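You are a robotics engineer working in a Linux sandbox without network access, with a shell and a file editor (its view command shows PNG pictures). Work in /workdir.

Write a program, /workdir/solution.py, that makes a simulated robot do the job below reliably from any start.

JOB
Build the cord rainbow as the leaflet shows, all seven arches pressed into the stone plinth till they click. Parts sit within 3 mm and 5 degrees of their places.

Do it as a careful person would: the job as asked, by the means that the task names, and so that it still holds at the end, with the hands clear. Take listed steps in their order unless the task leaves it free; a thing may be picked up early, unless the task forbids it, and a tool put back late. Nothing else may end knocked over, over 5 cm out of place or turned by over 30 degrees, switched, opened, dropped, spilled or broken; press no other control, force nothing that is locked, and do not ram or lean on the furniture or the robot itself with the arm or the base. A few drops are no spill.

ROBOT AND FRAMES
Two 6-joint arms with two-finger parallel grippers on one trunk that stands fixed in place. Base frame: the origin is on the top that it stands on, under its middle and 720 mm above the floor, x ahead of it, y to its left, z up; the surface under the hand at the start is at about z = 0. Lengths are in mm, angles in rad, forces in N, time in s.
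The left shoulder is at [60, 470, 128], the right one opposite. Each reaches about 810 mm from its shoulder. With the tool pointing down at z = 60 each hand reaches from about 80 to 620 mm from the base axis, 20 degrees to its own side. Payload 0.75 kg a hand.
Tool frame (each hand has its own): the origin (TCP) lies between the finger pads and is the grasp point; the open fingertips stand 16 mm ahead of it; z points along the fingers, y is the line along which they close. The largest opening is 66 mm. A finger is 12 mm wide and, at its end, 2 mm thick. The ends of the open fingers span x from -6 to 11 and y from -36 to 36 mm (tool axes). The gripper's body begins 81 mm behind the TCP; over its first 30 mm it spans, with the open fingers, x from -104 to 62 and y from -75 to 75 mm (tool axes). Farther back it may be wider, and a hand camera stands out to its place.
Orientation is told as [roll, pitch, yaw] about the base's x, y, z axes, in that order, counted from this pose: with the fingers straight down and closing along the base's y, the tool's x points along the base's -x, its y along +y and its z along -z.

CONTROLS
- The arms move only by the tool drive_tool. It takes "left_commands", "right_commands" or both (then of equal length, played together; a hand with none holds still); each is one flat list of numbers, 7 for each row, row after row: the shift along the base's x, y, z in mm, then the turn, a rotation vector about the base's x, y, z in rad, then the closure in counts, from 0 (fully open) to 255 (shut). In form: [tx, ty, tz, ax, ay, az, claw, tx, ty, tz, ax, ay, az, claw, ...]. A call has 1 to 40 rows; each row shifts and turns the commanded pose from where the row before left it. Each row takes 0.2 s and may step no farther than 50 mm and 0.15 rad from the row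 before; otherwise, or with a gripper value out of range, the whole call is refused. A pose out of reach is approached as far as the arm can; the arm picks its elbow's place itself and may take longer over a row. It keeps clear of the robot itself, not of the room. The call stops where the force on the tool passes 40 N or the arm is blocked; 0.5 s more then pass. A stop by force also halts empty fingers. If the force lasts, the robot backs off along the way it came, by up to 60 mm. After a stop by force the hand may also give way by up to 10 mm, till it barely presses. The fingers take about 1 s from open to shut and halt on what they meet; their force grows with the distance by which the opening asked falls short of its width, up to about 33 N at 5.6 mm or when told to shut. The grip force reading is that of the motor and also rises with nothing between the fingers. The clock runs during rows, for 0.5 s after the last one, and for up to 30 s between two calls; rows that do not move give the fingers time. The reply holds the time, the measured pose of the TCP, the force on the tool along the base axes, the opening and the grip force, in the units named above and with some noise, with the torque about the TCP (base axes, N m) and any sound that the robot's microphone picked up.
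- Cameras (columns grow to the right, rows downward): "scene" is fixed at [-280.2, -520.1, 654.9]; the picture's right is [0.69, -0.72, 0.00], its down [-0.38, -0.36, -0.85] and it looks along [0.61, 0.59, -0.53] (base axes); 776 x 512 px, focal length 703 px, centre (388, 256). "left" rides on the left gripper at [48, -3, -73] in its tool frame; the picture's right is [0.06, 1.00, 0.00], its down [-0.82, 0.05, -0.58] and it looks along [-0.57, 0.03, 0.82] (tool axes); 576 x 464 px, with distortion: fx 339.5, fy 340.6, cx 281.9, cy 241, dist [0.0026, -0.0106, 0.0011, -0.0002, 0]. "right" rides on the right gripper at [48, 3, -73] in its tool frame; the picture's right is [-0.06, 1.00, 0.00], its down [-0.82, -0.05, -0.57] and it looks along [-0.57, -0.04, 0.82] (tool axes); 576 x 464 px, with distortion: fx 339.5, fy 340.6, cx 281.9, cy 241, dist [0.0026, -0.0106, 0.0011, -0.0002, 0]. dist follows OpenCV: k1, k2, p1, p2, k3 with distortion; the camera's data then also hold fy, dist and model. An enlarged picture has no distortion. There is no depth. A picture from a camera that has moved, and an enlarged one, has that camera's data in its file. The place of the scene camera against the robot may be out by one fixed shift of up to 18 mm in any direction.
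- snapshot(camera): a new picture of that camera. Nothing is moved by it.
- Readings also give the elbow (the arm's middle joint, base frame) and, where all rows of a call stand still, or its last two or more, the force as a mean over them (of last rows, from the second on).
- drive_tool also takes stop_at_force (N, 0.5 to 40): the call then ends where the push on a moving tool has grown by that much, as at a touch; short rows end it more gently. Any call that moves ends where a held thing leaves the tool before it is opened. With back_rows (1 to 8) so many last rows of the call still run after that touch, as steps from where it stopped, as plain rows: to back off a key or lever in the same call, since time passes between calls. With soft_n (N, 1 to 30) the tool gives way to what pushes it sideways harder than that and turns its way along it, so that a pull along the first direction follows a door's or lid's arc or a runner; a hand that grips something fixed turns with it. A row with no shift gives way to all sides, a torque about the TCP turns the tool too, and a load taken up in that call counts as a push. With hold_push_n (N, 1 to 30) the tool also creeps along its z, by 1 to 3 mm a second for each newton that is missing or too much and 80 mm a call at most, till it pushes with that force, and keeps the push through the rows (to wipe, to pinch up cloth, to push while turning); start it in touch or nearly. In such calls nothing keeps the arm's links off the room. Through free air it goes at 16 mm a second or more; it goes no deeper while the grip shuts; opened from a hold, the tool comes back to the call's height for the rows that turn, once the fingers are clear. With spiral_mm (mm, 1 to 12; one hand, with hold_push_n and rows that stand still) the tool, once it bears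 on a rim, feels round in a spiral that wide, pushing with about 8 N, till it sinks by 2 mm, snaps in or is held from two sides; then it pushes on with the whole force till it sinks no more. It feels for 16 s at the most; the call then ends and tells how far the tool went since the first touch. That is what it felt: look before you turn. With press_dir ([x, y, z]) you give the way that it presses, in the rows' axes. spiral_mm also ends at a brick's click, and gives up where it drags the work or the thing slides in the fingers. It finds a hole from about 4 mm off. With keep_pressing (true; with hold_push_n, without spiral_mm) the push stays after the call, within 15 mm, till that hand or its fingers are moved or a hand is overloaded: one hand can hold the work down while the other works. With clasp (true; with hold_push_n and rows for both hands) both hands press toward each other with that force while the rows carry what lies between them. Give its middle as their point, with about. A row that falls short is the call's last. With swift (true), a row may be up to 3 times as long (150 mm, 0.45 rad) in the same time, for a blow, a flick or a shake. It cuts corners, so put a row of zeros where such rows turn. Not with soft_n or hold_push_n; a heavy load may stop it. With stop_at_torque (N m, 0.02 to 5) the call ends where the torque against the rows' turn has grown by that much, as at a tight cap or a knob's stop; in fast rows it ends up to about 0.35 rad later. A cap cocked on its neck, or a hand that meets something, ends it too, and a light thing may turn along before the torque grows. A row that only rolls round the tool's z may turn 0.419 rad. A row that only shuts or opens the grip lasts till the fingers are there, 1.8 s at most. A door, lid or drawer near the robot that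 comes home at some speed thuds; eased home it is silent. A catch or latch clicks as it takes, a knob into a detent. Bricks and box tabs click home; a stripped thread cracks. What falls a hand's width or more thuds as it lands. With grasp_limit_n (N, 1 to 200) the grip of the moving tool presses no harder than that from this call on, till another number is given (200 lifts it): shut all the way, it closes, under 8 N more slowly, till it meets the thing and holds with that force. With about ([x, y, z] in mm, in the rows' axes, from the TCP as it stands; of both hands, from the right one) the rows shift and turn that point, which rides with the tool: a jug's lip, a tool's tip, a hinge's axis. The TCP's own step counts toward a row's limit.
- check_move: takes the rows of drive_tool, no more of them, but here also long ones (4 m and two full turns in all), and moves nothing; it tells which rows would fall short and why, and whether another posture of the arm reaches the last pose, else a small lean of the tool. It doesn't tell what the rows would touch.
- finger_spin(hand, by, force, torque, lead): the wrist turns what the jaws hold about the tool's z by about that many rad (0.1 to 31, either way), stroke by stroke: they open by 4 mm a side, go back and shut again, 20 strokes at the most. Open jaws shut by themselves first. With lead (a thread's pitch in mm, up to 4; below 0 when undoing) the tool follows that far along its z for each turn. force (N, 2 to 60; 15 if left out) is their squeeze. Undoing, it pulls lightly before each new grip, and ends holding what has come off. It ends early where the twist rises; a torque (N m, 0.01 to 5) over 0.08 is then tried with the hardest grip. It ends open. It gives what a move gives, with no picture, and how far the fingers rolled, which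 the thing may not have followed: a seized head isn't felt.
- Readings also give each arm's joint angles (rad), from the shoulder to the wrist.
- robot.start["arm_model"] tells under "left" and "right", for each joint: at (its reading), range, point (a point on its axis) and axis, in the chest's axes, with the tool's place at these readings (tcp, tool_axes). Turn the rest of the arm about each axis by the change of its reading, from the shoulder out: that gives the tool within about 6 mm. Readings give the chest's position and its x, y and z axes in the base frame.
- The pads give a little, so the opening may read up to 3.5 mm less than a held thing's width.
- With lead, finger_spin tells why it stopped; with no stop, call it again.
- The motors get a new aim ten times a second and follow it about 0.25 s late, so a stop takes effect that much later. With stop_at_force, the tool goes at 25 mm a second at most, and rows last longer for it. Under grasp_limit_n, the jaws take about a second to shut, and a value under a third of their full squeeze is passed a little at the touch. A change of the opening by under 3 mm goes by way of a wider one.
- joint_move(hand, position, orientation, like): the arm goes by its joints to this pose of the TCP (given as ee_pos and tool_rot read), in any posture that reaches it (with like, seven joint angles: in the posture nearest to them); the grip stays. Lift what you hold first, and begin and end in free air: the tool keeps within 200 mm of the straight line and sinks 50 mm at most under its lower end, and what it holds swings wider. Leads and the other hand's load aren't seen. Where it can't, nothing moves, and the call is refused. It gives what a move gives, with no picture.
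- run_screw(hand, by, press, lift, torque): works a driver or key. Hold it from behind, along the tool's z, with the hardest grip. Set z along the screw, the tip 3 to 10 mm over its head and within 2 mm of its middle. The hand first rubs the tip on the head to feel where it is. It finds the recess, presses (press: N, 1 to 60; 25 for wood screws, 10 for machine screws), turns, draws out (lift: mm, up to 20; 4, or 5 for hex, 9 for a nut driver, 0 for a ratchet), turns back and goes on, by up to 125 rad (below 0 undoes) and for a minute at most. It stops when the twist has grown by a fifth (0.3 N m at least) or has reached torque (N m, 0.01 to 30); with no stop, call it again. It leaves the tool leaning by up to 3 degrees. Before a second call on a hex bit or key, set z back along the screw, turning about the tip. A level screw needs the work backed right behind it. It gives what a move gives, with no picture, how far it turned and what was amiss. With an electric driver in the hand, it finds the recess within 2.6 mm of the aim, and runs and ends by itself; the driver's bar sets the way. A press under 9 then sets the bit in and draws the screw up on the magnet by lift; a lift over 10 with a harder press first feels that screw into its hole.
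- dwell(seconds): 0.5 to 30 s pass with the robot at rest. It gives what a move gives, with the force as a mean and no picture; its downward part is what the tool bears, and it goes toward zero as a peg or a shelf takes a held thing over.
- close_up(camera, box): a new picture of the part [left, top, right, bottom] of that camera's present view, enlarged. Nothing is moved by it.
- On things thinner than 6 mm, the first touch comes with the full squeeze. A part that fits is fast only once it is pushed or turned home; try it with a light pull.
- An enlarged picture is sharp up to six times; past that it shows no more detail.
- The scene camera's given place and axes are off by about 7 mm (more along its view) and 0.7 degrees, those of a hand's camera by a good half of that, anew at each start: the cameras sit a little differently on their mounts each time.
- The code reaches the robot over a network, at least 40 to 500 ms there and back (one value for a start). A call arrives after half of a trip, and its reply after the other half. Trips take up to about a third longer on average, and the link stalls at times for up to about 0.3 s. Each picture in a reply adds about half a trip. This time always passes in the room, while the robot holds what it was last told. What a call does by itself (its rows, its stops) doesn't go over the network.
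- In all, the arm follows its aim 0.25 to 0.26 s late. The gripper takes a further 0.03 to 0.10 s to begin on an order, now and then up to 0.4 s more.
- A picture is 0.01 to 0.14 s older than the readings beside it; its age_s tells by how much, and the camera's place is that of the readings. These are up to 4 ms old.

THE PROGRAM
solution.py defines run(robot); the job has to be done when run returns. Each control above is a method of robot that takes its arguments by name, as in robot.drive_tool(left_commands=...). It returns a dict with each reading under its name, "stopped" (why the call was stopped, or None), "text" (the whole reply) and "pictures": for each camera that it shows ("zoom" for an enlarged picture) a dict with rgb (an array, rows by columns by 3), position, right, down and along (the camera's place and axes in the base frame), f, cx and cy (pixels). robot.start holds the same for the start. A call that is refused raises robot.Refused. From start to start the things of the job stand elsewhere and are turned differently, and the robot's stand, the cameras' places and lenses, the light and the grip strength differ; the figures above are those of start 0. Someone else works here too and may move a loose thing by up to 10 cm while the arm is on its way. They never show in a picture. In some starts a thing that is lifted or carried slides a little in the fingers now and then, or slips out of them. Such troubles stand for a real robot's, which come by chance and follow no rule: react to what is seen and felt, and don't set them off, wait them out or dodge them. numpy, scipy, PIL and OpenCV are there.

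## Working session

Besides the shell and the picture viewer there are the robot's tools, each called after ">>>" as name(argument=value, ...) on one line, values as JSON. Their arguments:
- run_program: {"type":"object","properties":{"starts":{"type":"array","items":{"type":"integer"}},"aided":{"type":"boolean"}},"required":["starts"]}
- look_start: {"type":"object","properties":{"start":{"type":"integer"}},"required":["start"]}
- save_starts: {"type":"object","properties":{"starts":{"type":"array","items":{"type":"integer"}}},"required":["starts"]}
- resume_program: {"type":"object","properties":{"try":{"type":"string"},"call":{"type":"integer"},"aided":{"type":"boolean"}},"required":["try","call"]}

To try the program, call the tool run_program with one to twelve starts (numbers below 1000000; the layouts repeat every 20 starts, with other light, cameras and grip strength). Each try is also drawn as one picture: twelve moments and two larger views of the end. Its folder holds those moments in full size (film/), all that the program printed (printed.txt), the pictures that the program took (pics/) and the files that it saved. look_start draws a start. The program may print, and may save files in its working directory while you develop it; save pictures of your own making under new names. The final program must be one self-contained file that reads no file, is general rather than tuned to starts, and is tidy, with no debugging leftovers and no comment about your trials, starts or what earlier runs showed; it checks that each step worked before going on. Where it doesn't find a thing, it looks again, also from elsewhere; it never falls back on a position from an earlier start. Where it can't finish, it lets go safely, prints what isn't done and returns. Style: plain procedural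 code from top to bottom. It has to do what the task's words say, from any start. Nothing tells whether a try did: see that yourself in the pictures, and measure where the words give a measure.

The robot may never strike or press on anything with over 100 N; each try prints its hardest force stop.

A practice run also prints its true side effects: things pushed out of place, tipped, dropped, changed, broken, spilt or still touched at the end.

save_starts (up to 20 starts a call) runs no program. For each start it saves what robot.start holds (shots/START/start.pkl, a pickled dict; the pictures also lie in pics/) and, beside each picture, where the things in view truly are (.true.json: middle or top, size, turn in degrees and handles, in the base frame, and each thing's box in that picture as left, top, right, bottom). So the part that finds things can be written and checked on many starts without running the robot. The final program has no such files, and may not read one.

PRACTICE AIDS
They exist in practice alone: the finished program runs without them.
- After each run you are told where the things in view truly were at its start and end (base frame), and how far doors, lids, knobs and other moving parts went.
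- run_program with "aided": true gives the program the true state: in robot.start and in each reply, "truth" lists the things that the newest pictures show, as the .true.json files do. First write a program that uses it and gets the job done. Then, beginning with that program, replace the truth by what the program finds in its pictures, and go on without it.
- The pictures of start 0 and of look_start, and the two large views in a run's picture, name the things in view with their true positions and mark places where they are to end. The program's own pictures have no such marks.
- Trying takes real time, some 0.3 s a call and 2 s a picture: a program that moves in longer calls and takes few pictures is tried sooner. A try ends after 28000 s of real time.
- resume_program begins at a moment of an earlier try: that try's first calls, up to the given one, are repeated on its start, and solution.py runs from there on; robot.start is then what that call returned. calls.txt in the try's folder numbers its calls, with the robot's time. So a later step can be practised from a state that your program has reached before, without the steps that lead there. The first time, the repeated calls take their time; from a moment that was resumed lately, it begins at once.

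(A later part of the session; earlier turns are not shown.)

```bash
cd /workdir/s; ls -la; cat build.sh; wc -l *.py; cat a_geom.py
```

```text
total 256
drwxr-xr-x 3 agent agent  4096 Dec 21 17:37 .
drwxr-xr-x 9 agent agent  4096 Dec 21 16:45 ..
-rw-r--r-- 1 agent agent 12666 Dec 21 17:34 a_geom.py
-rw-r--r-- 1 agent agent 19140 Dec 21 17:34 b_see.py
-rwxr-xr-x 1 agent agent   278 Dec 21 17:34 build.sh
-rw-r--r-- 1 agent agent 11784 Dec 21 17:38 c_plan.py
-rw-r--r-- 1 agent agent 35724 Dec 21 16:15 cal0.pkl
-rw-r--r-- 1 agent agent 66024 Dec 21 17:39 clean.py
-rw-r--r-- 1 agent agent  4431 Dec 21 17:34 d_move.py
-rw-r--r-- 1 agent agent 18003 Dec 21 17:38 e_task.py
-rw-r--r-- 1 agent agent  2011 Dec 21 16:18 harness.py
drwxr-xr-x 2 agent agent  4096 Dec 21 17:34 old
-rw-r--r-- 1 agent agent   544 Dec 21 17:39 p0.txt
-rw-r--r-- 1 agent agent   628 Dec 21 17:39 p1.txt
-rw-r--r-- 1 agent agent  1951 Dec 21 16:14 t1.py
-rw-r--r-- 1 agent agent  1272 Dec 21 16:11 t2.py
-rw-r--r-- 1 agent agent  2403 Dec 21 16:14 t3.py
-rw-r--r-- 1 agent agent   546 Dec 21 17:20 t35.py
-rw-r--r-- 1 agent agent  1238 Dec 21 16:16 t4.py
-rw-r--r-- 1 agent agent  1087 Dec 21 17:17 tcol.py
-rw-r--r-- 1 agent agent  2002 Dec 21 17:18 tcol2.py
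-rw-r--r-- 1 agent agent   905 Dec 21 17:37 tp3.py
-rw-r--r-- 1 agent agent  2726 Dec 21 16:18 tplan.py
-rw-r--r-- 1 agent agent  2805 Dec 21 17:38 tplan2.py
-rw-r--r-- 1 agent agent  7376 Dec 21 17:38 z_debug.py
#!/bin/bash
cd /workdir/s; cat a_geom.py b_see.py c_plan.py d_move.py e_task.py > clean.py
if [ "$1" = clean ]; then cp clean.py ../solution.py; else (cat clean.py; sed "s/@MODE@/$1/" z_debug.py) > ../solution.py; fi
python3 -m py_compile ../solution.py && wc -l ../solution.py
   305 a_geom.py
   373 b_see.py
   217 c_plan.py
  1475 clean.py
   114 d_move.py
   466 e_task.py
    32 harness.py
    37 t1.py
    22 t2.py
    41 t3.py
    10 t35.py
    16 t4.py
    15 tcol.py
    33 tcol2.py
    16 tp3.py
    47 tplan.py
    45 tplan2.py
   120 z_debug.py
  3384 total
"""Builds the cord rainbow: seven arches, smallest first, from their racks into the stone plinth.

The arms' readings are some millimetres and degrees off, so one Kalman filter holds the errors of
both arms and their cameras together with the poses of the plinth and of the arch being worked on.
It is fed with the edges of the plinth and the middle lines of the cords. One hand carries an
arch while the camera of the other hand measures it against the holes.
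Lengths are in mm, angles in rad, poses are 4 x 4 matrices in the base frame.
"""
import re
from types import SimpleNamespace

import cv2
import numpy as np
from scipy.ndimage import gaussian_filter1d, map_coordinates, uniform_filter1d
from scipy.spatial import cKDTree
from scipy.spatial.distance import cdist
from scipy.spatial.transform import Rotation

# ---------------------------------------------------------------- the kit

NAMES = ('purple', 'blue', 'teal', 'green', 'yellow', 'orange', 'red')  # the leaflet's order
# hue and its tolerance in degrees, least saturation
COLOURS = ((284, 42, .28), (218, 19, .38), (177, 20, .38), (105, 32, .25),
           (43, 10, .58), (23.5, 9, .58), (1, 12, .52))
STONE = np.array([1.04, 1., .92])   # the plinth's colour in white light
RADII = 20. + 14 * np.arange(7)     # of the arches' middle lines
HEIGHTS = RADII + 30                # of an arch's crown over the ends of its ferrules
HOLES = np.r_[-RADII[::-1], RADII]  # along the plinth
CORD, FERRULE, PIN, HOLE = 6., 7., 15., 3.1
PLINTH_HALF, PLINTH_TOP, RACK_TOP = (125., 36.), 34., 22.
SLOT_HALF = (120., 22.)             # the piece of a rack that one arch stands on

# ---------------------------------------------------------------- the robot

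HANDS = ('left', 'right')
OTHER = {'left': 'right', 'right': 'left'}
DOWN = np.diag([-1., 1., -1., 1.])
UPPER_ARM, FOREARM, HAND, FINGERTIP = (59.55, 0., 300.), 300., 200., 16.
JOINT_RANGE = np.array([[-2.4, -1.6, .5, -2.2, .3, -2.9], [2.4, 1.1, 2.9, 2.2, 2.1, 2.9]])
JOINT_STOPS = np.array([[-3., -1.8, .15, -3., .05, -3.04], [3., 1.21, 3.09, 3., 2.19, 3.04]])
LEVERS = np.array([500., 500., 400., 200., 250., 120.])  # mm that the hand moves per rad
PLAY = np.array([[-2, -25, -12, -5, -4, -6], [5, 8, 6, 4, 6, 6]]) / 1000  # command minus reading

# ---------------------------------------------------------------- the filter's state

# for each arm: 6 joint offsets, 3 sags, 3 shifts of its foot, 3 of its gripper, 6 for its camera
ARM = {'left': slice(0, 21), 'right': slice(21, 42)}
PLINTH, ARCH, SHAKE = slice(42, 48), slice(48, 54), slice(54, 60)
ARM_DOUBT = ([.015, .02, .02, .035, .04, .04] + [.006] * 3 + [2.5] * 3 + [.8] * 3
             + [2.5, 2.5, 5.5] + [.007] * 3)
STANDING = np.array([1, 1, .01, .0001, .0001, .02])  # how a thing on the table can be off, per mm

w = SimpleNamespace()  # all that is known of the robot and the room


class Trouble(Exception):
    """A step did not work."""


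# ---------------------------------------------------------------- poses (all take stacks too)

def pose(rotation, position):
    rotation, position = np.asarray(rotation, float), np.asarray(position, float)
    T = np.zeros(np.broadcast_shapes(rotation.shape[:-2], position.shape[:-1]) + (4, 4))
    T[..., :3, :3], T[..., :3, 3], T[..., 3, 3] = rotation, position, 1
    return T


def vector(*parts):
    return np.stack(np.broadcast_arrays(*parts), -1).astype(float)


def shift(x=0, y=0, z=0):
    return pose(np.eye(3), vector(x, y, z))


def turn(axis, angle):
    i, j = {'x': (1, 2), 'y': (2, 0), 'z': (0, 1)}[axis]
    T = shift(np.zeros(np.shape(angle)))
    T[..., i, i] = T[..., j, j] = np.cos(angle)
    T[..., j, i], T[..., i, j] = np.sin(angle), -np.sin(angle)
    return T


def nudge(d):
    """The pose given by a shift and a rotation vector."""
    rotation = Rotation.from_rotvec(d[..., 3:].reshape(-1, 3)).as_matrix()
    return pose(rotation.reshape(d.shape[:-1] + (3, 3)), d[..., :3])


def difference(A, B):
    """The shift and the rotation vector, in base axes, that lead from pose A to pose B."""
    return np.r_[B[:3, 3] - A[:3, 3], Rotation.from_matrix(B[:3, :3] @ A[:3, :3].T).as_rotvec()]


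def inverse(T):
    back = np.swapaxes(T[..., :3, :3], -1, -2)
    return pose(back, -(back @ T[..., :3, 3:])[..., 0])


def place(T, points):
    return points @ np.swapaxes(T[..., :3, :3], -1, -2) + T[..., None, :3, 3]


def length(v):
    return np.linalg.norm(v, axis=-1)


def unit(v):
    return v / np.maximum(length(v), 1e-9)[..., None]


def grid(*ranges):
    return [g.ravel() for g in np.meshgrid(*ranges)]


# ---------------------------------------------------------------- kinematics

def links(hand, q):
    """The poses of upper arm, forearm and tool."""
    upper = shift(*w.shoulder[hand]) @ turn('z', q[..., 0]) @ turn('y', q[..., 1])
    fore = upper @ shift(*UPPER_ARM) @ turn('y', q[..., 2])
    wrist = turn('z', q[..., 3]) @ turn('y', q[..., 4]) @ turn('z', q[..., 5])
    return upper, fore, fore @ shift(z=FOREARM) @ wrist @ shift(z=HAND)


def joints(hand, T):
    """The joint angles for a pose of the tool; out of reach, the elbow comes out straight."""
    d = T[..., :3, 3] - HAND * T[..., :3, 2] - w.shoulder[hand]
    upper, span = length(UPPER_ARM), length(d)
    waist = np.arctan2(d[..., 1], d[..., 0])
    slope = np.arctan2(length(d[..., :2]), d[..., 2])
    near, far = (np.arccos(np.clip((a * a + span ** 2 - b * b) / (2 * a * span), -1, 1))
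                 for a, b in ((upper, FOREARM), (FOREARM, upper)))
    shoulder = slope - near - np.arctan2(UPPER_ARM[0], UPPER_ARM[2])
    M = turn('y', -slope - far) @ turn('z', -waist) @ T
    return vector(waist, shoulder, slope + far - shoulder, np.arctan2(M[..., 1, 2], M[..., 0, 2]),
                  np.arccos(np.clip(M[..., 2, 2], -1, 1)), np.arctan2(M[..., 2, 1], -M[..., 2, 0]))


def room_in_joints(q):
    return np.minimum(q - JOINT_RANGE[0], JOINT_RANGE[1] - q).min(-1)


def joint_errors(hand, q, x):
    """What the true joint angles have more than the readings q."""
    errors = x[..., ARM[hand]]
    fore = np.sin(q[1] + q[2])
    hand_out = fore * np.cos(q[4]) + np.cos(q[1] + q[2]) * np.sin(q[4]) * np.cos(q[3])
    loads = (np.sin(q[1] + .2) + fore + .3 * hand_out - 1, fore + .3 * hand_out - 1, hand_out)
    sags = errors[..., 6:9] * loads
    return errors[..., :6] + sags @ np.eye(6)[[1, 2, 4]]


def tool_pose(hand, q=None, x=None):
    """Where the tool truly is at the readings q."""
    q, x = w.q[hand] if q is None else q, w.x if x is None else x
    foot, gripper = (pose(np.eye(3), x[..., ARM[hand]][..., i:i + 3]) for i in (9, 12))
    return foot @ links(hand, q + joint_errors(hand, q, x))[2] @ gripper


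def true_joints(hand):
    return joints(hand, tool_pose(hand))


def readings_for(hand, T):
    """The readings at which the tool truly has the pose T."""
    errors = w.x[ARM[hand]]
    q = joints(hand, shift(*-errors[9:12]) @ T @ shift(*-errors[12:15]))
    return q - joint_errors(hand, q - errors[:6], w.x)


def camera_pose(picture, x=None):
    x, name = w.x if x is None else x, picture['camera']
    return tool_pose(name, picture['q'], x) @ w.mount[name] @ nudge(x[..., ARM[name]][..., 15:])


def plinth_pose(x=None):
    """Its origin is the middle of its top, x runs along the holes."""
    return w.plinth @ nudge((w.x if x is None else x)[..., PLINTH])


def arch_pose(x=None):
    """Its origin is the crown of the middle line, x runs across the span, z away from the pins."""
    x = w.x if x is None else x
    carrier = tool_pose(w.holder, x=x) if w.holder else np.eye(4)
    return carrier @ w.arch @ nudge(x[..., ARCH])


def seat_pose(k, x=None):
    return plinth_pose(x) @ shift(z=HEIGHTS[k])


# ---------------------------------------------------------------- shapes, as rows of x, y, z, radius

def arch_line(k, step, short=0.):
    """Points and directions of an arch's middle line, up to `short` of its ferrules' ends."""
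    half = RADII[k] * (np.pi / 2 - 1) + HEIGHTS[k] - short
    s = np.linspace(-half, half, 2 * int(half / step) + 1)
    a = np.clip(s / RADII[k], -np.pi / 2, np.pi / 2)
    points = vector(RADII[k] * np.sin(a), 0, RADII[k] * (np.cos(a) - 1 + abs(a)) - abs(s))
    return points, vector(np.cos(a), 0, -np.sin(a))


def pin_tips(k):
    return vector([-RADII[k], RADII[k]], 0, -HEIGHTS[k] - PIN)


def plinth_edges():
    """Points and directions of the top's outline and of the empty holes' rims, and which are rims."""
    (long, wide), t, s = PLINTH_HALF, np.linspace(-.94, .94, 30), np.linspace(-.85, .85, 10)
    points, directions = [], []
    for side in (-1, 1):
        points += [vector(t * long, side * wide, 0), vector(side * long, s * wide, 0)]
        directions += [vector(0 * t - side, 0, 0), vector(0, 0 * s + side, 0)]
    hole, a = grid(HOLES[abs(HOLES) > RADII[0] + 14 * w.seated - 7], np.arange(8) * np.pi / 4)
    points.append(vector(hole + HOLE * np.cos(a), HOLE * np.sin(a), 0))
    directions.append(vector(-np.sin(a), np.cos(a), 0))
    points = np.vstack(points)
    return points, np.vstack(directions), np.arange(len(points)) >= len(points) - len(a)


def finger_edges(width):
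    """Points and directions of the fingertips' outline, as their own camera sees it."""
    starts = np.array([(12, 8, 1), (8.8, 0, 16), (-1.1, 0, 16)]) + (0, width / 2, 0)
    ends = np.array([(8.8, 2, 16), (-1.1, 0, 16), (-3.6, 0, 1)]) + (0, width / 2, 0)
    points = (starts + np.linspace(.2, .85, 8)[:, None, None] * (ends - starts)).reshape(-1, 3)
    directions = np.tile(unit(ends - starts), (8, 1))
    return np.vstack([points, points * (1, -1, 1)]), np.vstack([directions, directions * (-1, 1, -1)])


def balls_at(T, balls):
    centres = place(T, balls[:, :3])
    return np.concatenate([centres, np.broadcast_to(balls[:, 3:], centres.shape[:-1] + (1,))], -1)


def arch_balls(k):
    line = arch_line(k, 7, 3)[0]
    return np.vstack([np.c_[line, np.full(len(line), CORD)], np.c_[pin_tips(k) + (0, 0, 3), (3, 3)]])


def gripper_balls(width):
    up, across, side = grid((1, 6, 12, 19, 27, 36, 47, 60, 74, 87), (-1, 0, 1), (-1, 1))
    radius = 1 + .205 * np.minimum(up, 63)
    half = np.minimum(6 + .3 * up, 25) - radius
    fingers = vector(across * half, side * (width / 2 + radius), FINGERTIP - up, radius)
    x, y = grid((-12, 12), np.linspace(-63, 63, 8))
    body = [(0, 0, -125, 32), (0, 0, -165, 32), (0, 0, -200, 40), (52, 0, -80, 12),
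            (-50, 0, -125, 20), (-82, 12, -120, 27), (-82, -12, -120, 27)]
    return np.vstack([fingers, vector(x, y, -94, 14), body])


def arm_balls(hand, q, width, load=()):
    """The arm at the true joint angles q; load are the balls of what it holds, in the tool's frame."""
    upper, fore, tool = links(hand, q)
    return np.concatenate([
        balls_at(tool, np.vstack([gripper_balls(width), np.reshape(load, (-1, 4))])),
        balls_at(fore, vector(0, 0, np.linspace(0, 255, 7), 36)),
        balls_at(upper, vector(0, 0, np.linspace(140, 300, 4), 45))], -2)


def held_balls(hand):
    if w.holder != hand:
        return np.zeros((0, 4))
    return balls_at(w.arch @ nudge(w.x[ARCH]), arch_balls(w.k))


def present_balls(hand):
    return arm_balls(hand, true_joints(hand), w.width[hand])


def standing_balls(skip=None):
    """The arches that are in no hand, and the trunk."""
    poses = {**w.loose, **{k: seat_pose(k) for k in range(w.seated)}}
    z = np.arange(30, 500, 50)
    trunk = vector(-.3 * np.maximum(z - 80, 0), 0, z, 55)
    return np.vstack([trunk] + [balls_at(T, arch_balls(k)) for k, T in poses.items() if k != skip])


def plinth_balls():
    if w.plinth is None:
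        return np.zeros((0, 4))
    x, y = grid(np.linspace(-112, 112, 11), (-23, 0, 23))
    return balls_at(plinth_pose(), vector(x, y, -15, 18))


def over_ground(balls):
    """For each stack of balls, its least distance from the table, the racks and the plinth."""
    distance = balls[..., 2]
    for top, half in [(plinth_pose(), PLINTH_HALF)] + [(T, SLOT_HALF) for T in w.slots.values()]:
        points = place(inverse(top), balls[..., :3])
        beyond = np.concatenate([abs(points[..., :2]) - half, points[..., 2:]], -1)
        distance = np.minimum(distance, length(np.maximum(beyond, 0)) + np.minimum(beyond.max(-1), 0))
    return (distance - balls[..., 3]).min(-1)


def hidden(eye, points, balls, behind_too=False):
    """Which points a ball covers, seen from the eye."""
    centres, rays = balls[:, :3] - eye, points - eye
    along = unit(rays) @ centres.T
    covers = (centres ** 2).sum(1) - along ** 2 < balls[:, 3] ** 2
    in_front = behind_too | (along < length(rays)[:, None])
    return (covers & in_front & (along > 15)).any(1)
```

```bash
cd /workdir/s; cat b_see.py
```

```text
# ---------------------------------------------------------------- pictures

def project(picture, points):
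    """The pixels of points that are given in the camera's frame."""
    depth = np.maximum(points[..., 2], 1)
    x, y = points[..., 0] / depth, points[..., 1] / depth
    if 'dist' in picture:
        k1, k2, p1, p2, k3 = picture['dist']
        r = np.minimum(x * x + y * y, 2)
        gain = 1 + r * (k1 + r * (k2 + r * k3))
        x, y = (x * gain + 2 * p1 * x * y + p2 * (r + 2 * x * x),
                y * gain + p1 * (r + 2 * y * y) + 2 * p2 * x * y)
    return vector(picture['f'] * x + picture['cx'], picture.get('fy', picture['f']) * y + picture['cy']) - .5


def rays(picture, pixels):
    """The directions of pixels, in the camera's frame."""
    K = np.array([[picture['f'], 0, picture['cx'] - .5],
                  [0, picture.get('fy', picture['f']), picture['cy'] - .5], [0, 0, 1]])
    if not len(pixels):
        return np.zeros((0, 3))
    xy = cv2.undistortPoints(np.array(pixels, float).reshape(-1, 1, 2), K,
                             np.array(picture.get('dist', np.zeros(5)), float))[:, 0]
    return np.c_[xy, np.ones(len(xy))]


def on_level(picture, pixels, z):
    """The points at height z that these pixels show."""
    camera = camera_pose(picture)
    directions = rays(picture, pixels) @ camera[:3, :3].T
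    return camera[:3, 3] + directions * ((z - camera[2, 3]) / np.minimum(directions[:, 2:], -.01))


def in_picture(picture, points, border=4):
    pixels, size = project(picture, points), np.array(picture['rgb'].shape[1::-1])
    return ((pixels > border) & (pixels < size - 1 - border)).all(-1) & (points[..., 2] > 30)


def stated_pose(picture):
    axes = np.array([picture['right'], picture['down'], picture['along']]).T
    return pose(Rotation.from_matrix(axes).as_matrix(), picture['position'])


def ask(control, **arguments):
    """Calls the robot and listens: a catch snaps as it takes and pops as it lets go."""
    try:
        reply = getattr(w.robot, control)(**arguments)
    except w.robot.Refused as refusal:
        raise Trouble(f'{control} was refused: {refusal}')
    for sound in re.findall('snap|pop', ' '.join(re.findall('heard.*', reply['text']))):
        w.clicked = sound == 'snap'
    return reply


def take(camera, around=None):
    """A new picture, enlarged to the points `around` if there are any."""
    picture = None
    if around is not None:
        lens = dict(w.lens[camera], camera=camera, q=w.q[camera])
        size = np.array(lens['rgb'].shape[1::-1])
        pixels = np.clip(project(lens, place(inverse(camera_pose(lens)), around)), 0, size)
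        half = size * max((np.ptp(pixels, axis=0) / size).max() * .56, 1 / 12)
        if half[0] < .45 * size[0]:
            middle = np.clip((pixels.min(0) + pixels.max(0)) / 2, half, size - half)
            box = [int(v) for v in np.r_[middle - half, middle + half]]
            picture = ask('close_up', camera=camera, box=box)['pictures']['zoom']
    if picture is None:
        picture = ask('snapshot', camera=camera)['pictures'][camera]
    q = joints(camera, stated_pose(picture) @ inverse(w.mount[camera]))
    return dict(picture, camera=camera, q=q, arms=np.vstack([present_balls(hand) for hand in HANDS]))


def colours(picture):
    return np.float32(picture['rgb'] * w.balance[picture['camera']])


def stone_colours(picture):
    """The colours at some places on the plinth's top, each divided by its green."""
    points = place(inverse(camera_pose(picture)) @ plinth_pose(), vector(*grid(range(-110, 111, 10), (-20, 20)), 0))
    column, row = project(picture, points[in_picture(picture, points)]).astype(int).T
    found = cv2.blur(np.float32(picture['rgb']), (3, 3))[row, column]
    return found / np.maximum(found[:, 1:2], 1)


def likeness(rgb, k):
    """Above zero where a colour is that of arch k."""
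    hue, tolerance, least = COLOURS[k]
    hsv = cv2.cvtColor(np.ascontiguousarray(rgb, np.float32), cv2.COLOR_RGB2HSV)
    off = abs((hsv[..., 0] - hue + 180) % 360 - 180)
    chroma = hsv[..., 1] * hsv[..., 2]
    return np.minimum.reduce([1 - off / tolerance, 4 * (hsv[..., 1] - least), (chroma - 7) / 10])


# ---------------------------------------------------------------- edges and middle lines

def profiles(picture, points, directions, sideways, offsets, spread):
    """The colours across lines, at these offsets, as a mean over a short stretch of each line."""
    along = np.linspace(-spread, spread, 5)[:, None, None, None] * directions[:, None]
    pixels = project(picture, points[:, None] + sideways[:, None] * offsets[:, None] + along)
    found = cv2.remap(colours(picture), np.float32(pixels.reshape(-1, len(offsets), 2)), None,
                      cv2.INTER_LINEAR, borderMode=cv2.BORDER_REPLICATE)
    return found.reshape(5, len(points), len(offsets), 3).mean(0)


def find_edges(picture, points, directions, sideways, reach, pixel, dark_inside):
    """How far sideways of each point the clearest edge lies, or NaN."""
    step = pixel / 4
    offsets = np.arange(-int(reach / step) - 6, int(reach / step) + 7) * step
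    grey = profiles(picture, points, directions, sideways, offsets, min(.7 * pixel, .5)).mean(2)
    rise = gaussian_filter1d(grey, 3, axis=1, order=1) * 4
    strength = np.where(dark_inside[:, None], rise, abs(rise))
    best, row = strength[:, 6:-6].argmax(1) + 6, np.arange(len(points))
    a, b, c = (strength[row, best + i] for i in (-1, 0, 1))
    found = offsets[best] + step * np.clip(.5 * (a - c) / np.minimum(a - 2 * b + c, -1e-6), -1, 1)
    return np.where((b >= a) & (b >= c) & (b > 2), found, np.nan)


def find_middles(picture, points, directions, sideways, reach, pixel, k):
    """How far sideways of each point the middle of a cord of colour k lies, or NaN."""
    step, rim = .2, int((CORD + 3 + 2 * pixel) / .2)
    offsets = np.arange(-int(reach / step) - rim, int(reach / step) + rim + 1) * step
    inside = np.float32(likeness(profiles(picture, points, directions, sideways, offsets, 1.8), k) > 0)
    match = 2 * uniform_filter1d(inside, int(2 * CORD / step)) - uniform_filter1d(inside, 2 * rim)
    best, row = match[:, rim:-rim].argmax(1) + rim, np.arange(len(points))
    good, ends = match[row, best] > .8, []
    for side in (-1, 1):
        index = best[:, None] + side * np.arange(rim + 1)
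        last = (inside[row[:, None], index] - .5).cumsum(1).argmax(1)
        good &= last < rim
        ends.append(offsets[index[row, last]])
    good &= abs(ends[1] - ends[0] - 1.9 * CORD) < 1 + 2.3 * pixel
    return np.where(good, (ends[0] + ends[1]) / 2, np.nan)


def find_holes(picture, size):
    """The row of holes, of about that size in pixels: their places along it and their pixels."""
    grey = cv2.GaussianBlur(picture['rgb'].astype(np.float32).mean(2), (0, 0), .7)
    disc = cv2.getStructuringElement(cv2.MORPH_ELLIPSE, (int(size * 1.8) | 1,) * 2)
    ground = cv2.morphologyEx(grey, cv2.MORPH_CLOSE, disc)
    _, _, stats, pixels = cv2.connectedComponentsWithStats(np.uint8((grey < .75 * ground) & (ground > 30)))
    area, box = stats[:, 4], stats[:, 2:4]
    pixels = pixels[(area > .1 * size ** 2) & (area < 2 * size ** 2)
                    & (area > .45 * box.prod(1)) & (box.max(1) < 2 * size)]
    if len(pixels) < 10:
        return None
    spots, best = on_level(picture, pixels, PLINTH_TOP)[:, :2], {}
    for i, j in zip(*np.nonzero(np.triu(abs(cdist(spots, spots) - 41) < 9))):  # the inner pair
        row = {6: i, 7: j}
        for last, other, numbers in ((i, j, range(5, -1, -1)), (j, i, range(8, 14))):
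            step = (spots[last] - spots[other]) * 14 / 40
            for number in numbers:
                misses = length(spots - spots[last] - step)
                if misses.min() > 2.5:
                    break
                row[number] = misses.argmin()
                step, last = .6 * step + .4 * (spots[row[number]] - spots[last]), row[number]
        best = max(best, row, key=len)
    if len(best) < 11:
        return None
    return HOLES[sorted(best)], pixels[[best[number] for number in sorted(best)]]


# ---------------------------------------------------------------- the filter

def forget(part, doubt):
    """Starts a part of the state anew."""
    w.x[part], w.cov[part, :], w.cov[:, part] = 0, 0, 0
    w.cov[part, part] = np.diag(np.square(doubt))


def loosen(part, doubt):
    w.cov[part, part] += np.diag(np.square(doubt))


def part_to_track(name, picture):
    """'plinth', 'fingers', 'arch' for the one being worked on, or the number of a seated arch."""
    part = SimpleNamespace(name=name, k=None, noise=.1, least=25)
    if name == 'plinth':
        part.points, part.directions, part.dark_inside = plinth_edges()
        # where a side shows only narrowly, its lower edge could be taken for the upper one
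        to_eye = unit((inverse(plinth_pose()) @ camera_pose(picture))[:3, 3] - part.points)
        side = PLINTH_TOP * (to_eye * np.cross(part.directions, (0, 0, 1))).sum(1)
        part.limit = np.where(part.dark_inside, 3., np.where(side > -1, np.minimum(side - 3, 9), 9))
        part.pose = plinth_pose
    elif name == 'fingers':
        part.points, part.directions = finger_edges(w.width[picture['camera']])
        part.pose, part.limit = lambda x: tool_pose(picture['camera'], picture['q'], x), 20.
        part.dark_inside, part.least = np.ones(len(part.points), bool), 32
    else:
        part.k, part.limit, part.least = w.k if name == 'arch' else name, 25., 6
        part.points, part.directions = arch_line(part.k, 3.5, FERRULE + 3)
        part.pose, part.noise = (arch_pose, .2) if name == 'arch' else (lambda x: seat_pose(name, x), 1.)
    return part


def visible(picture, part, x):
    """Which points of a part nothing covers; for a cord, both its sides have to be free."""
    if part.name == 'fingers':
        return np.ones(len(part.points), bool)
    camera, T = camera_pose(picture, x), part.pose(x)
    eye, points = camera[:3, 3], place(T, part.points)
    others = [standing_balls(part.k), picture['arms']]
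    if w.holder and part.name != 'arch':
        others.append(balls_at(arch_pose(x), arch_balls(w.k)))
    others = np.vstack(others) + (0, 0, 0, 1.5)
    if part.k is None:
        framed = in_picture(picture, place(inverse(camera), points))
        return framed & ~hidden(eye, points, others) & (part.limit > 1)
    sideways, free = unit(np.cross(part.directions @ T[:3, :3].T, points - eye)), True
    for side in (points - (CORD + 1.5) * sideways, points + (CORD + 1.5) * sideways):
        free &= in_picture(picture, place(inverse(camera), side)) & ~hidden(eye, side, others)
        free &= ~hidden(eye, side, balls_at(T, arch_balls(part.k)), behind_too=True)
    return free


def find_marks(picture, part, states, cov, least_reach):
    """Measures a part. Each mark is a plane through the camera on which one of its points lies."""
    seen = nudge(states[:, SHAKE]) @ inverse(camera_pose(picture, states)) @ part.pose(states)
    points, directions = place(seen, part.points), part.directions @ seen[0, :3, :3].T
    sideways = unit(np.cross(points[0], directions))
    slopes = ((points[1:] - points[0]) * sideways).sum(-1) / .01
    doubt = 3 * np.sqrt((slopes * (cov @ slopes)).sum(0))
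    free = visible(picture, part, states[0])
    use = free & (np.maximum(doubt, least_reach) < part.limit)
    marks = SimpleNamespace(part=part, free=free.sum(), points=part.points[:0], normals=part.points[:0],
                            pixel=1., reach=least_reach)
    if not use.any():
        return marks
    points, directions, sideways = points[0, use], directions[use], sideways[use]
    marks.pixel = np.median(points[:, 2]) / picture['f']
    marks.reach = max(np.percentile(doubt[use], 80), least_reach)
    reach = marks.reach + 2 * marks.pixel + .5
    if part.k is None:
        offsets = find_edges(picture, points, directions, sideways, reach, marks.pixel, part.dark_inside[use])
    else:
        offsets = find_middles(picture, points, directions, sideways, reach + 1, marks.pixel, part.k)
    found = np.isfinite(offsets)
    marks.points = part.points[use][found]
    marks.normals = unit(np.cross(points + sideways * offsets[:, None], directions))[found]
    return marks


def hole_marks(picture, holes):
    """The marks that a row of holes gives: two planes for each hole."""
    along, pixels = holes
    ends = project(picture, place(inverse(camera_pose(picture)) @ plinth_pose(), vector([-100, 100], 0, 0)))
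    along = along * np.sign((ends[1] - ends[0]) @ (pixels[-1] - pixels[0]))
    normals = np.vstack([unit(np.cross(rays(picture, pixels), axis)) for axis in np.eye(3)[:2]])
    return SimpleNamespace(part=part_to_track('plinth', picture), points=vector(np.tile(along, 2), 0, 0),
                           normals=normals, pixel=1., reach=2.)


def misses(picture, marks, states):
    seen = nudge(states[:, SHAKE]) @ inverse(camera_pose(picture, states)) @ marks.part.pose(states)
    return (place(seen, marks.points) * marks.normals).sum(-1)


def track(picture, names, holes=None):
    """Fits these parts to the picture. Returns those that don't fit; if all do, the state is updated."""
    forget(SHAKE, [.15] * 3 + [.0004] * 3)
    root, size = np.linalg.cholesky(w.cov), len(w.x)
    probes = np.vstack([np.zeros(size), .01 * root.T])
    parts, change, cov = [part_to_track(name, picture) for name in names], np.zeros(size), np.eye(size)
    all_marks = [hole_marks(picture, holes)] if holes else None
    for number in range(6):
        if number or not holes:
            least = [m.reach / 2.5 for m in all_marks] if number > bool(holes) else [0] * len(parts)
            all_marks = [find_marks(picture, part, w.x + root @ change + probes, cov, reach)
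                         for part, reach in zip(parts, least)]
        noise = np.concatenate([np.full(len(m.points), m.part.noise + .3 * m.pixel + m.reach / 6) for m in all_marks])
        for tolerance in (30, 4, 1.5, 1.5):
            errors = np.hstack([misses(picture, m, w.x + root @ change + probes) for m in all_marks]) / noise
            slopes, weights = (errors[1:] - errors[0]) / .01, 1 / (1 + (errors[0] / tolerance) ** 2)
            cov = np.linalg.inv(np.eye(size) + (slopes * weights) @ slopes.T)
            change -= cov @ (change + slopes @ (weights * errors[0]))
    x, bad = w.x + root @ change, []
    for m in all_marks:
        close = (abs(misses(picture, m, x[None])[0]) < .2 + 2 * m.part.noise + .7 * m.pixel).sum()
        m.close = close
        if close < max(m.part.least, .45 * m.free):
            bad.append(m.part.name)
    w.last_fit = (all_marks, x, change @ change)
    if not bad and change @ change > 60:
        bad = list(names)
    if not bad:
        w.x, w.cov = x, root @ cov @ root.T
    return bad


# ---------------------------------------------------------------- searching by colour

def cord_map(picture, k):
    """For each pixel, how deep it lies in a patch of colour k; below zero outside of one."""
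    if k not in picture.setdefault('maps', {}):
        mask = np.uint8(likeness(cv2.GaussianBlur(colours(picture), (0, 0), .8), k) > 0)
        mask = cv2.medianBlur(mask, 3)
        picture['maps'][k] = cv2.distanceTransform(mask, cv2.DIST_L2, 5) - cv2.distanceTransform(1 - mask, cv2.DIST_L2, 5)
    return picture['maps'][k]


def on_cord(picture, k, points):
    """For points in the camera's frame, how well each lies on the middle of a cord of colour k."""
    radius = CORD * picture['f'] / np.maximum(points[..., 2], 30)
    depth = cord_map(picture, k)
    thickest = cv2.dilate(depth, np.ones((2 * int(min(np.median(radius), 25)) + 5,) * 2))
    where = np.moveaxis(project(picture, points)[..., ::-1], -1, 0)
    depth, thickest = (map_coordinates(m, where, order=1, cval=-99) / radius for m in (depth, thickest))
    return np.exp(-np.minimum(depth - .9, 0) ** 2) * (thickest > .45) * (thickest < 1.9) * (points[..., 2] > 30)


def match(pictures, k, poses):
    """For each pose and picture, the share of arch k's line that lies on a cord of its colour."""
    line = arch_line(k, HEIGHTS[k] / 8, FERRULE + 3)[0]
    return vector(*[on_cord(p, k, place(inverse(camera_pose(p)) @ poses, line)).mean(1) for p in pictures])


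def best_match(pictures, k, poses, spread):
    """The pose near these that matches best, and its share in each picture."""
    for scale in (1, 1, .6, .35, .2):
        best = poses[np.argsort(-match(pictures, k, poses).sum(1))[:25]]
        changes = w.random.normal(size=(20 * len(best), 6)) * spread * scale
        poses = np.vstack([best, np.repeat(best, 20, 0) @ nudge(changes)])
    shares = match(pictures, k, poses)
    return poses[shares.sum(1).argmax()], shares[shares.sum(1).argmax()]


def ridge(picture, k):
    """The pixels along the middle of the patches of colour k."""
    depth = cord_map(picture, k)
    return np.argwhere((depth > 1.2) & (depth > cv2.dilate(depth, np.ones((3, 3))) - .6))[:, ::-1]


def search_standing(pictures, k, level):
    """The best pose for arch k upright on that level, and its share in each picture."""
    z = level + HEIGHTS[k]
    spots = np.vstack([on_level(picture, ridge(picture, k), z) for picture in pictures])
    spots = np.unique(np.round(spots[:, :2] / 7) * 7, axis=0)
    spots = w.random.permutation(spots[(abs(spots - (275, 0)) < (325, 750)).all(1)])[:700]
    if not len(spots):
        return None, np.zeros(len(pictures))
    poses = shift(*spots.T, z)[:, None] @ turn('z', np.arange(16) * np.pi / 16)
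    return best_match(pictures, k, poses.reshape(-1, 4, 4), 4 * STANDING)


def triangles(corners):
    """The sides' lengths and a pose for each three points."""
    a, b, c = np.moveaxis(corners, 1, 0)
    x, z = unit(b - a), unit(np.cross(b - a, c - a))
    return vector(length(b - a), length(c - a), length(c - b)), pose(vector(x, np.cross(z, x), z), (a + b + c) / 3)


def search_anyhow(pictures, k):
    """The best pose for arch k, however it lies or leans, and its share in each picture."""
    cloud = []
    for source in pictures:
        pixels = w.random.permutation(ridge(source, k))[:300]
        if len(pixels):
            points = np.stack([on_level(source, pixels, z) for z in range(2, 180, 2)], 1)
            votes = sum(on_cord(p, k, place(inverse(camera_pose(p)), points)) for p in pictures)
            cloud += list(points[np.arange(len(points)), votes.argmax(1)][votes.max(1) > 2.4])
    if len(cloud) < 10:
        return None, np.zeros(len(pictures))
    seen_sides, seen = triangles(w.random.choice(cloud, (20000, 3)))
    own_sides, own = triangles(w.random.choice(arch_line(k, 2, FERRULE + 3)[0], (20000, 3)))
    misfit, nearest = cKDTree(own_sides).query(seen_sides, distance_upper_bound=4)
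    good = np.flatnonzero(np.isfinite(misfit) & (seen_sides.min(1) > .45 * RADII[k])
                          & (seen_sides.sum(1) > 2.04 * seen_sides.max(1)))[:5000]
    if not len(good):
        return None, np.zeros(len(pictures))
    spread = np.r_[2, 2, 2, np.full(3, 3 / HEIGHTS[k])]
    return best_match(pictures, k, seen[good] @ inverse(own[nearest[good]]), spread)
```

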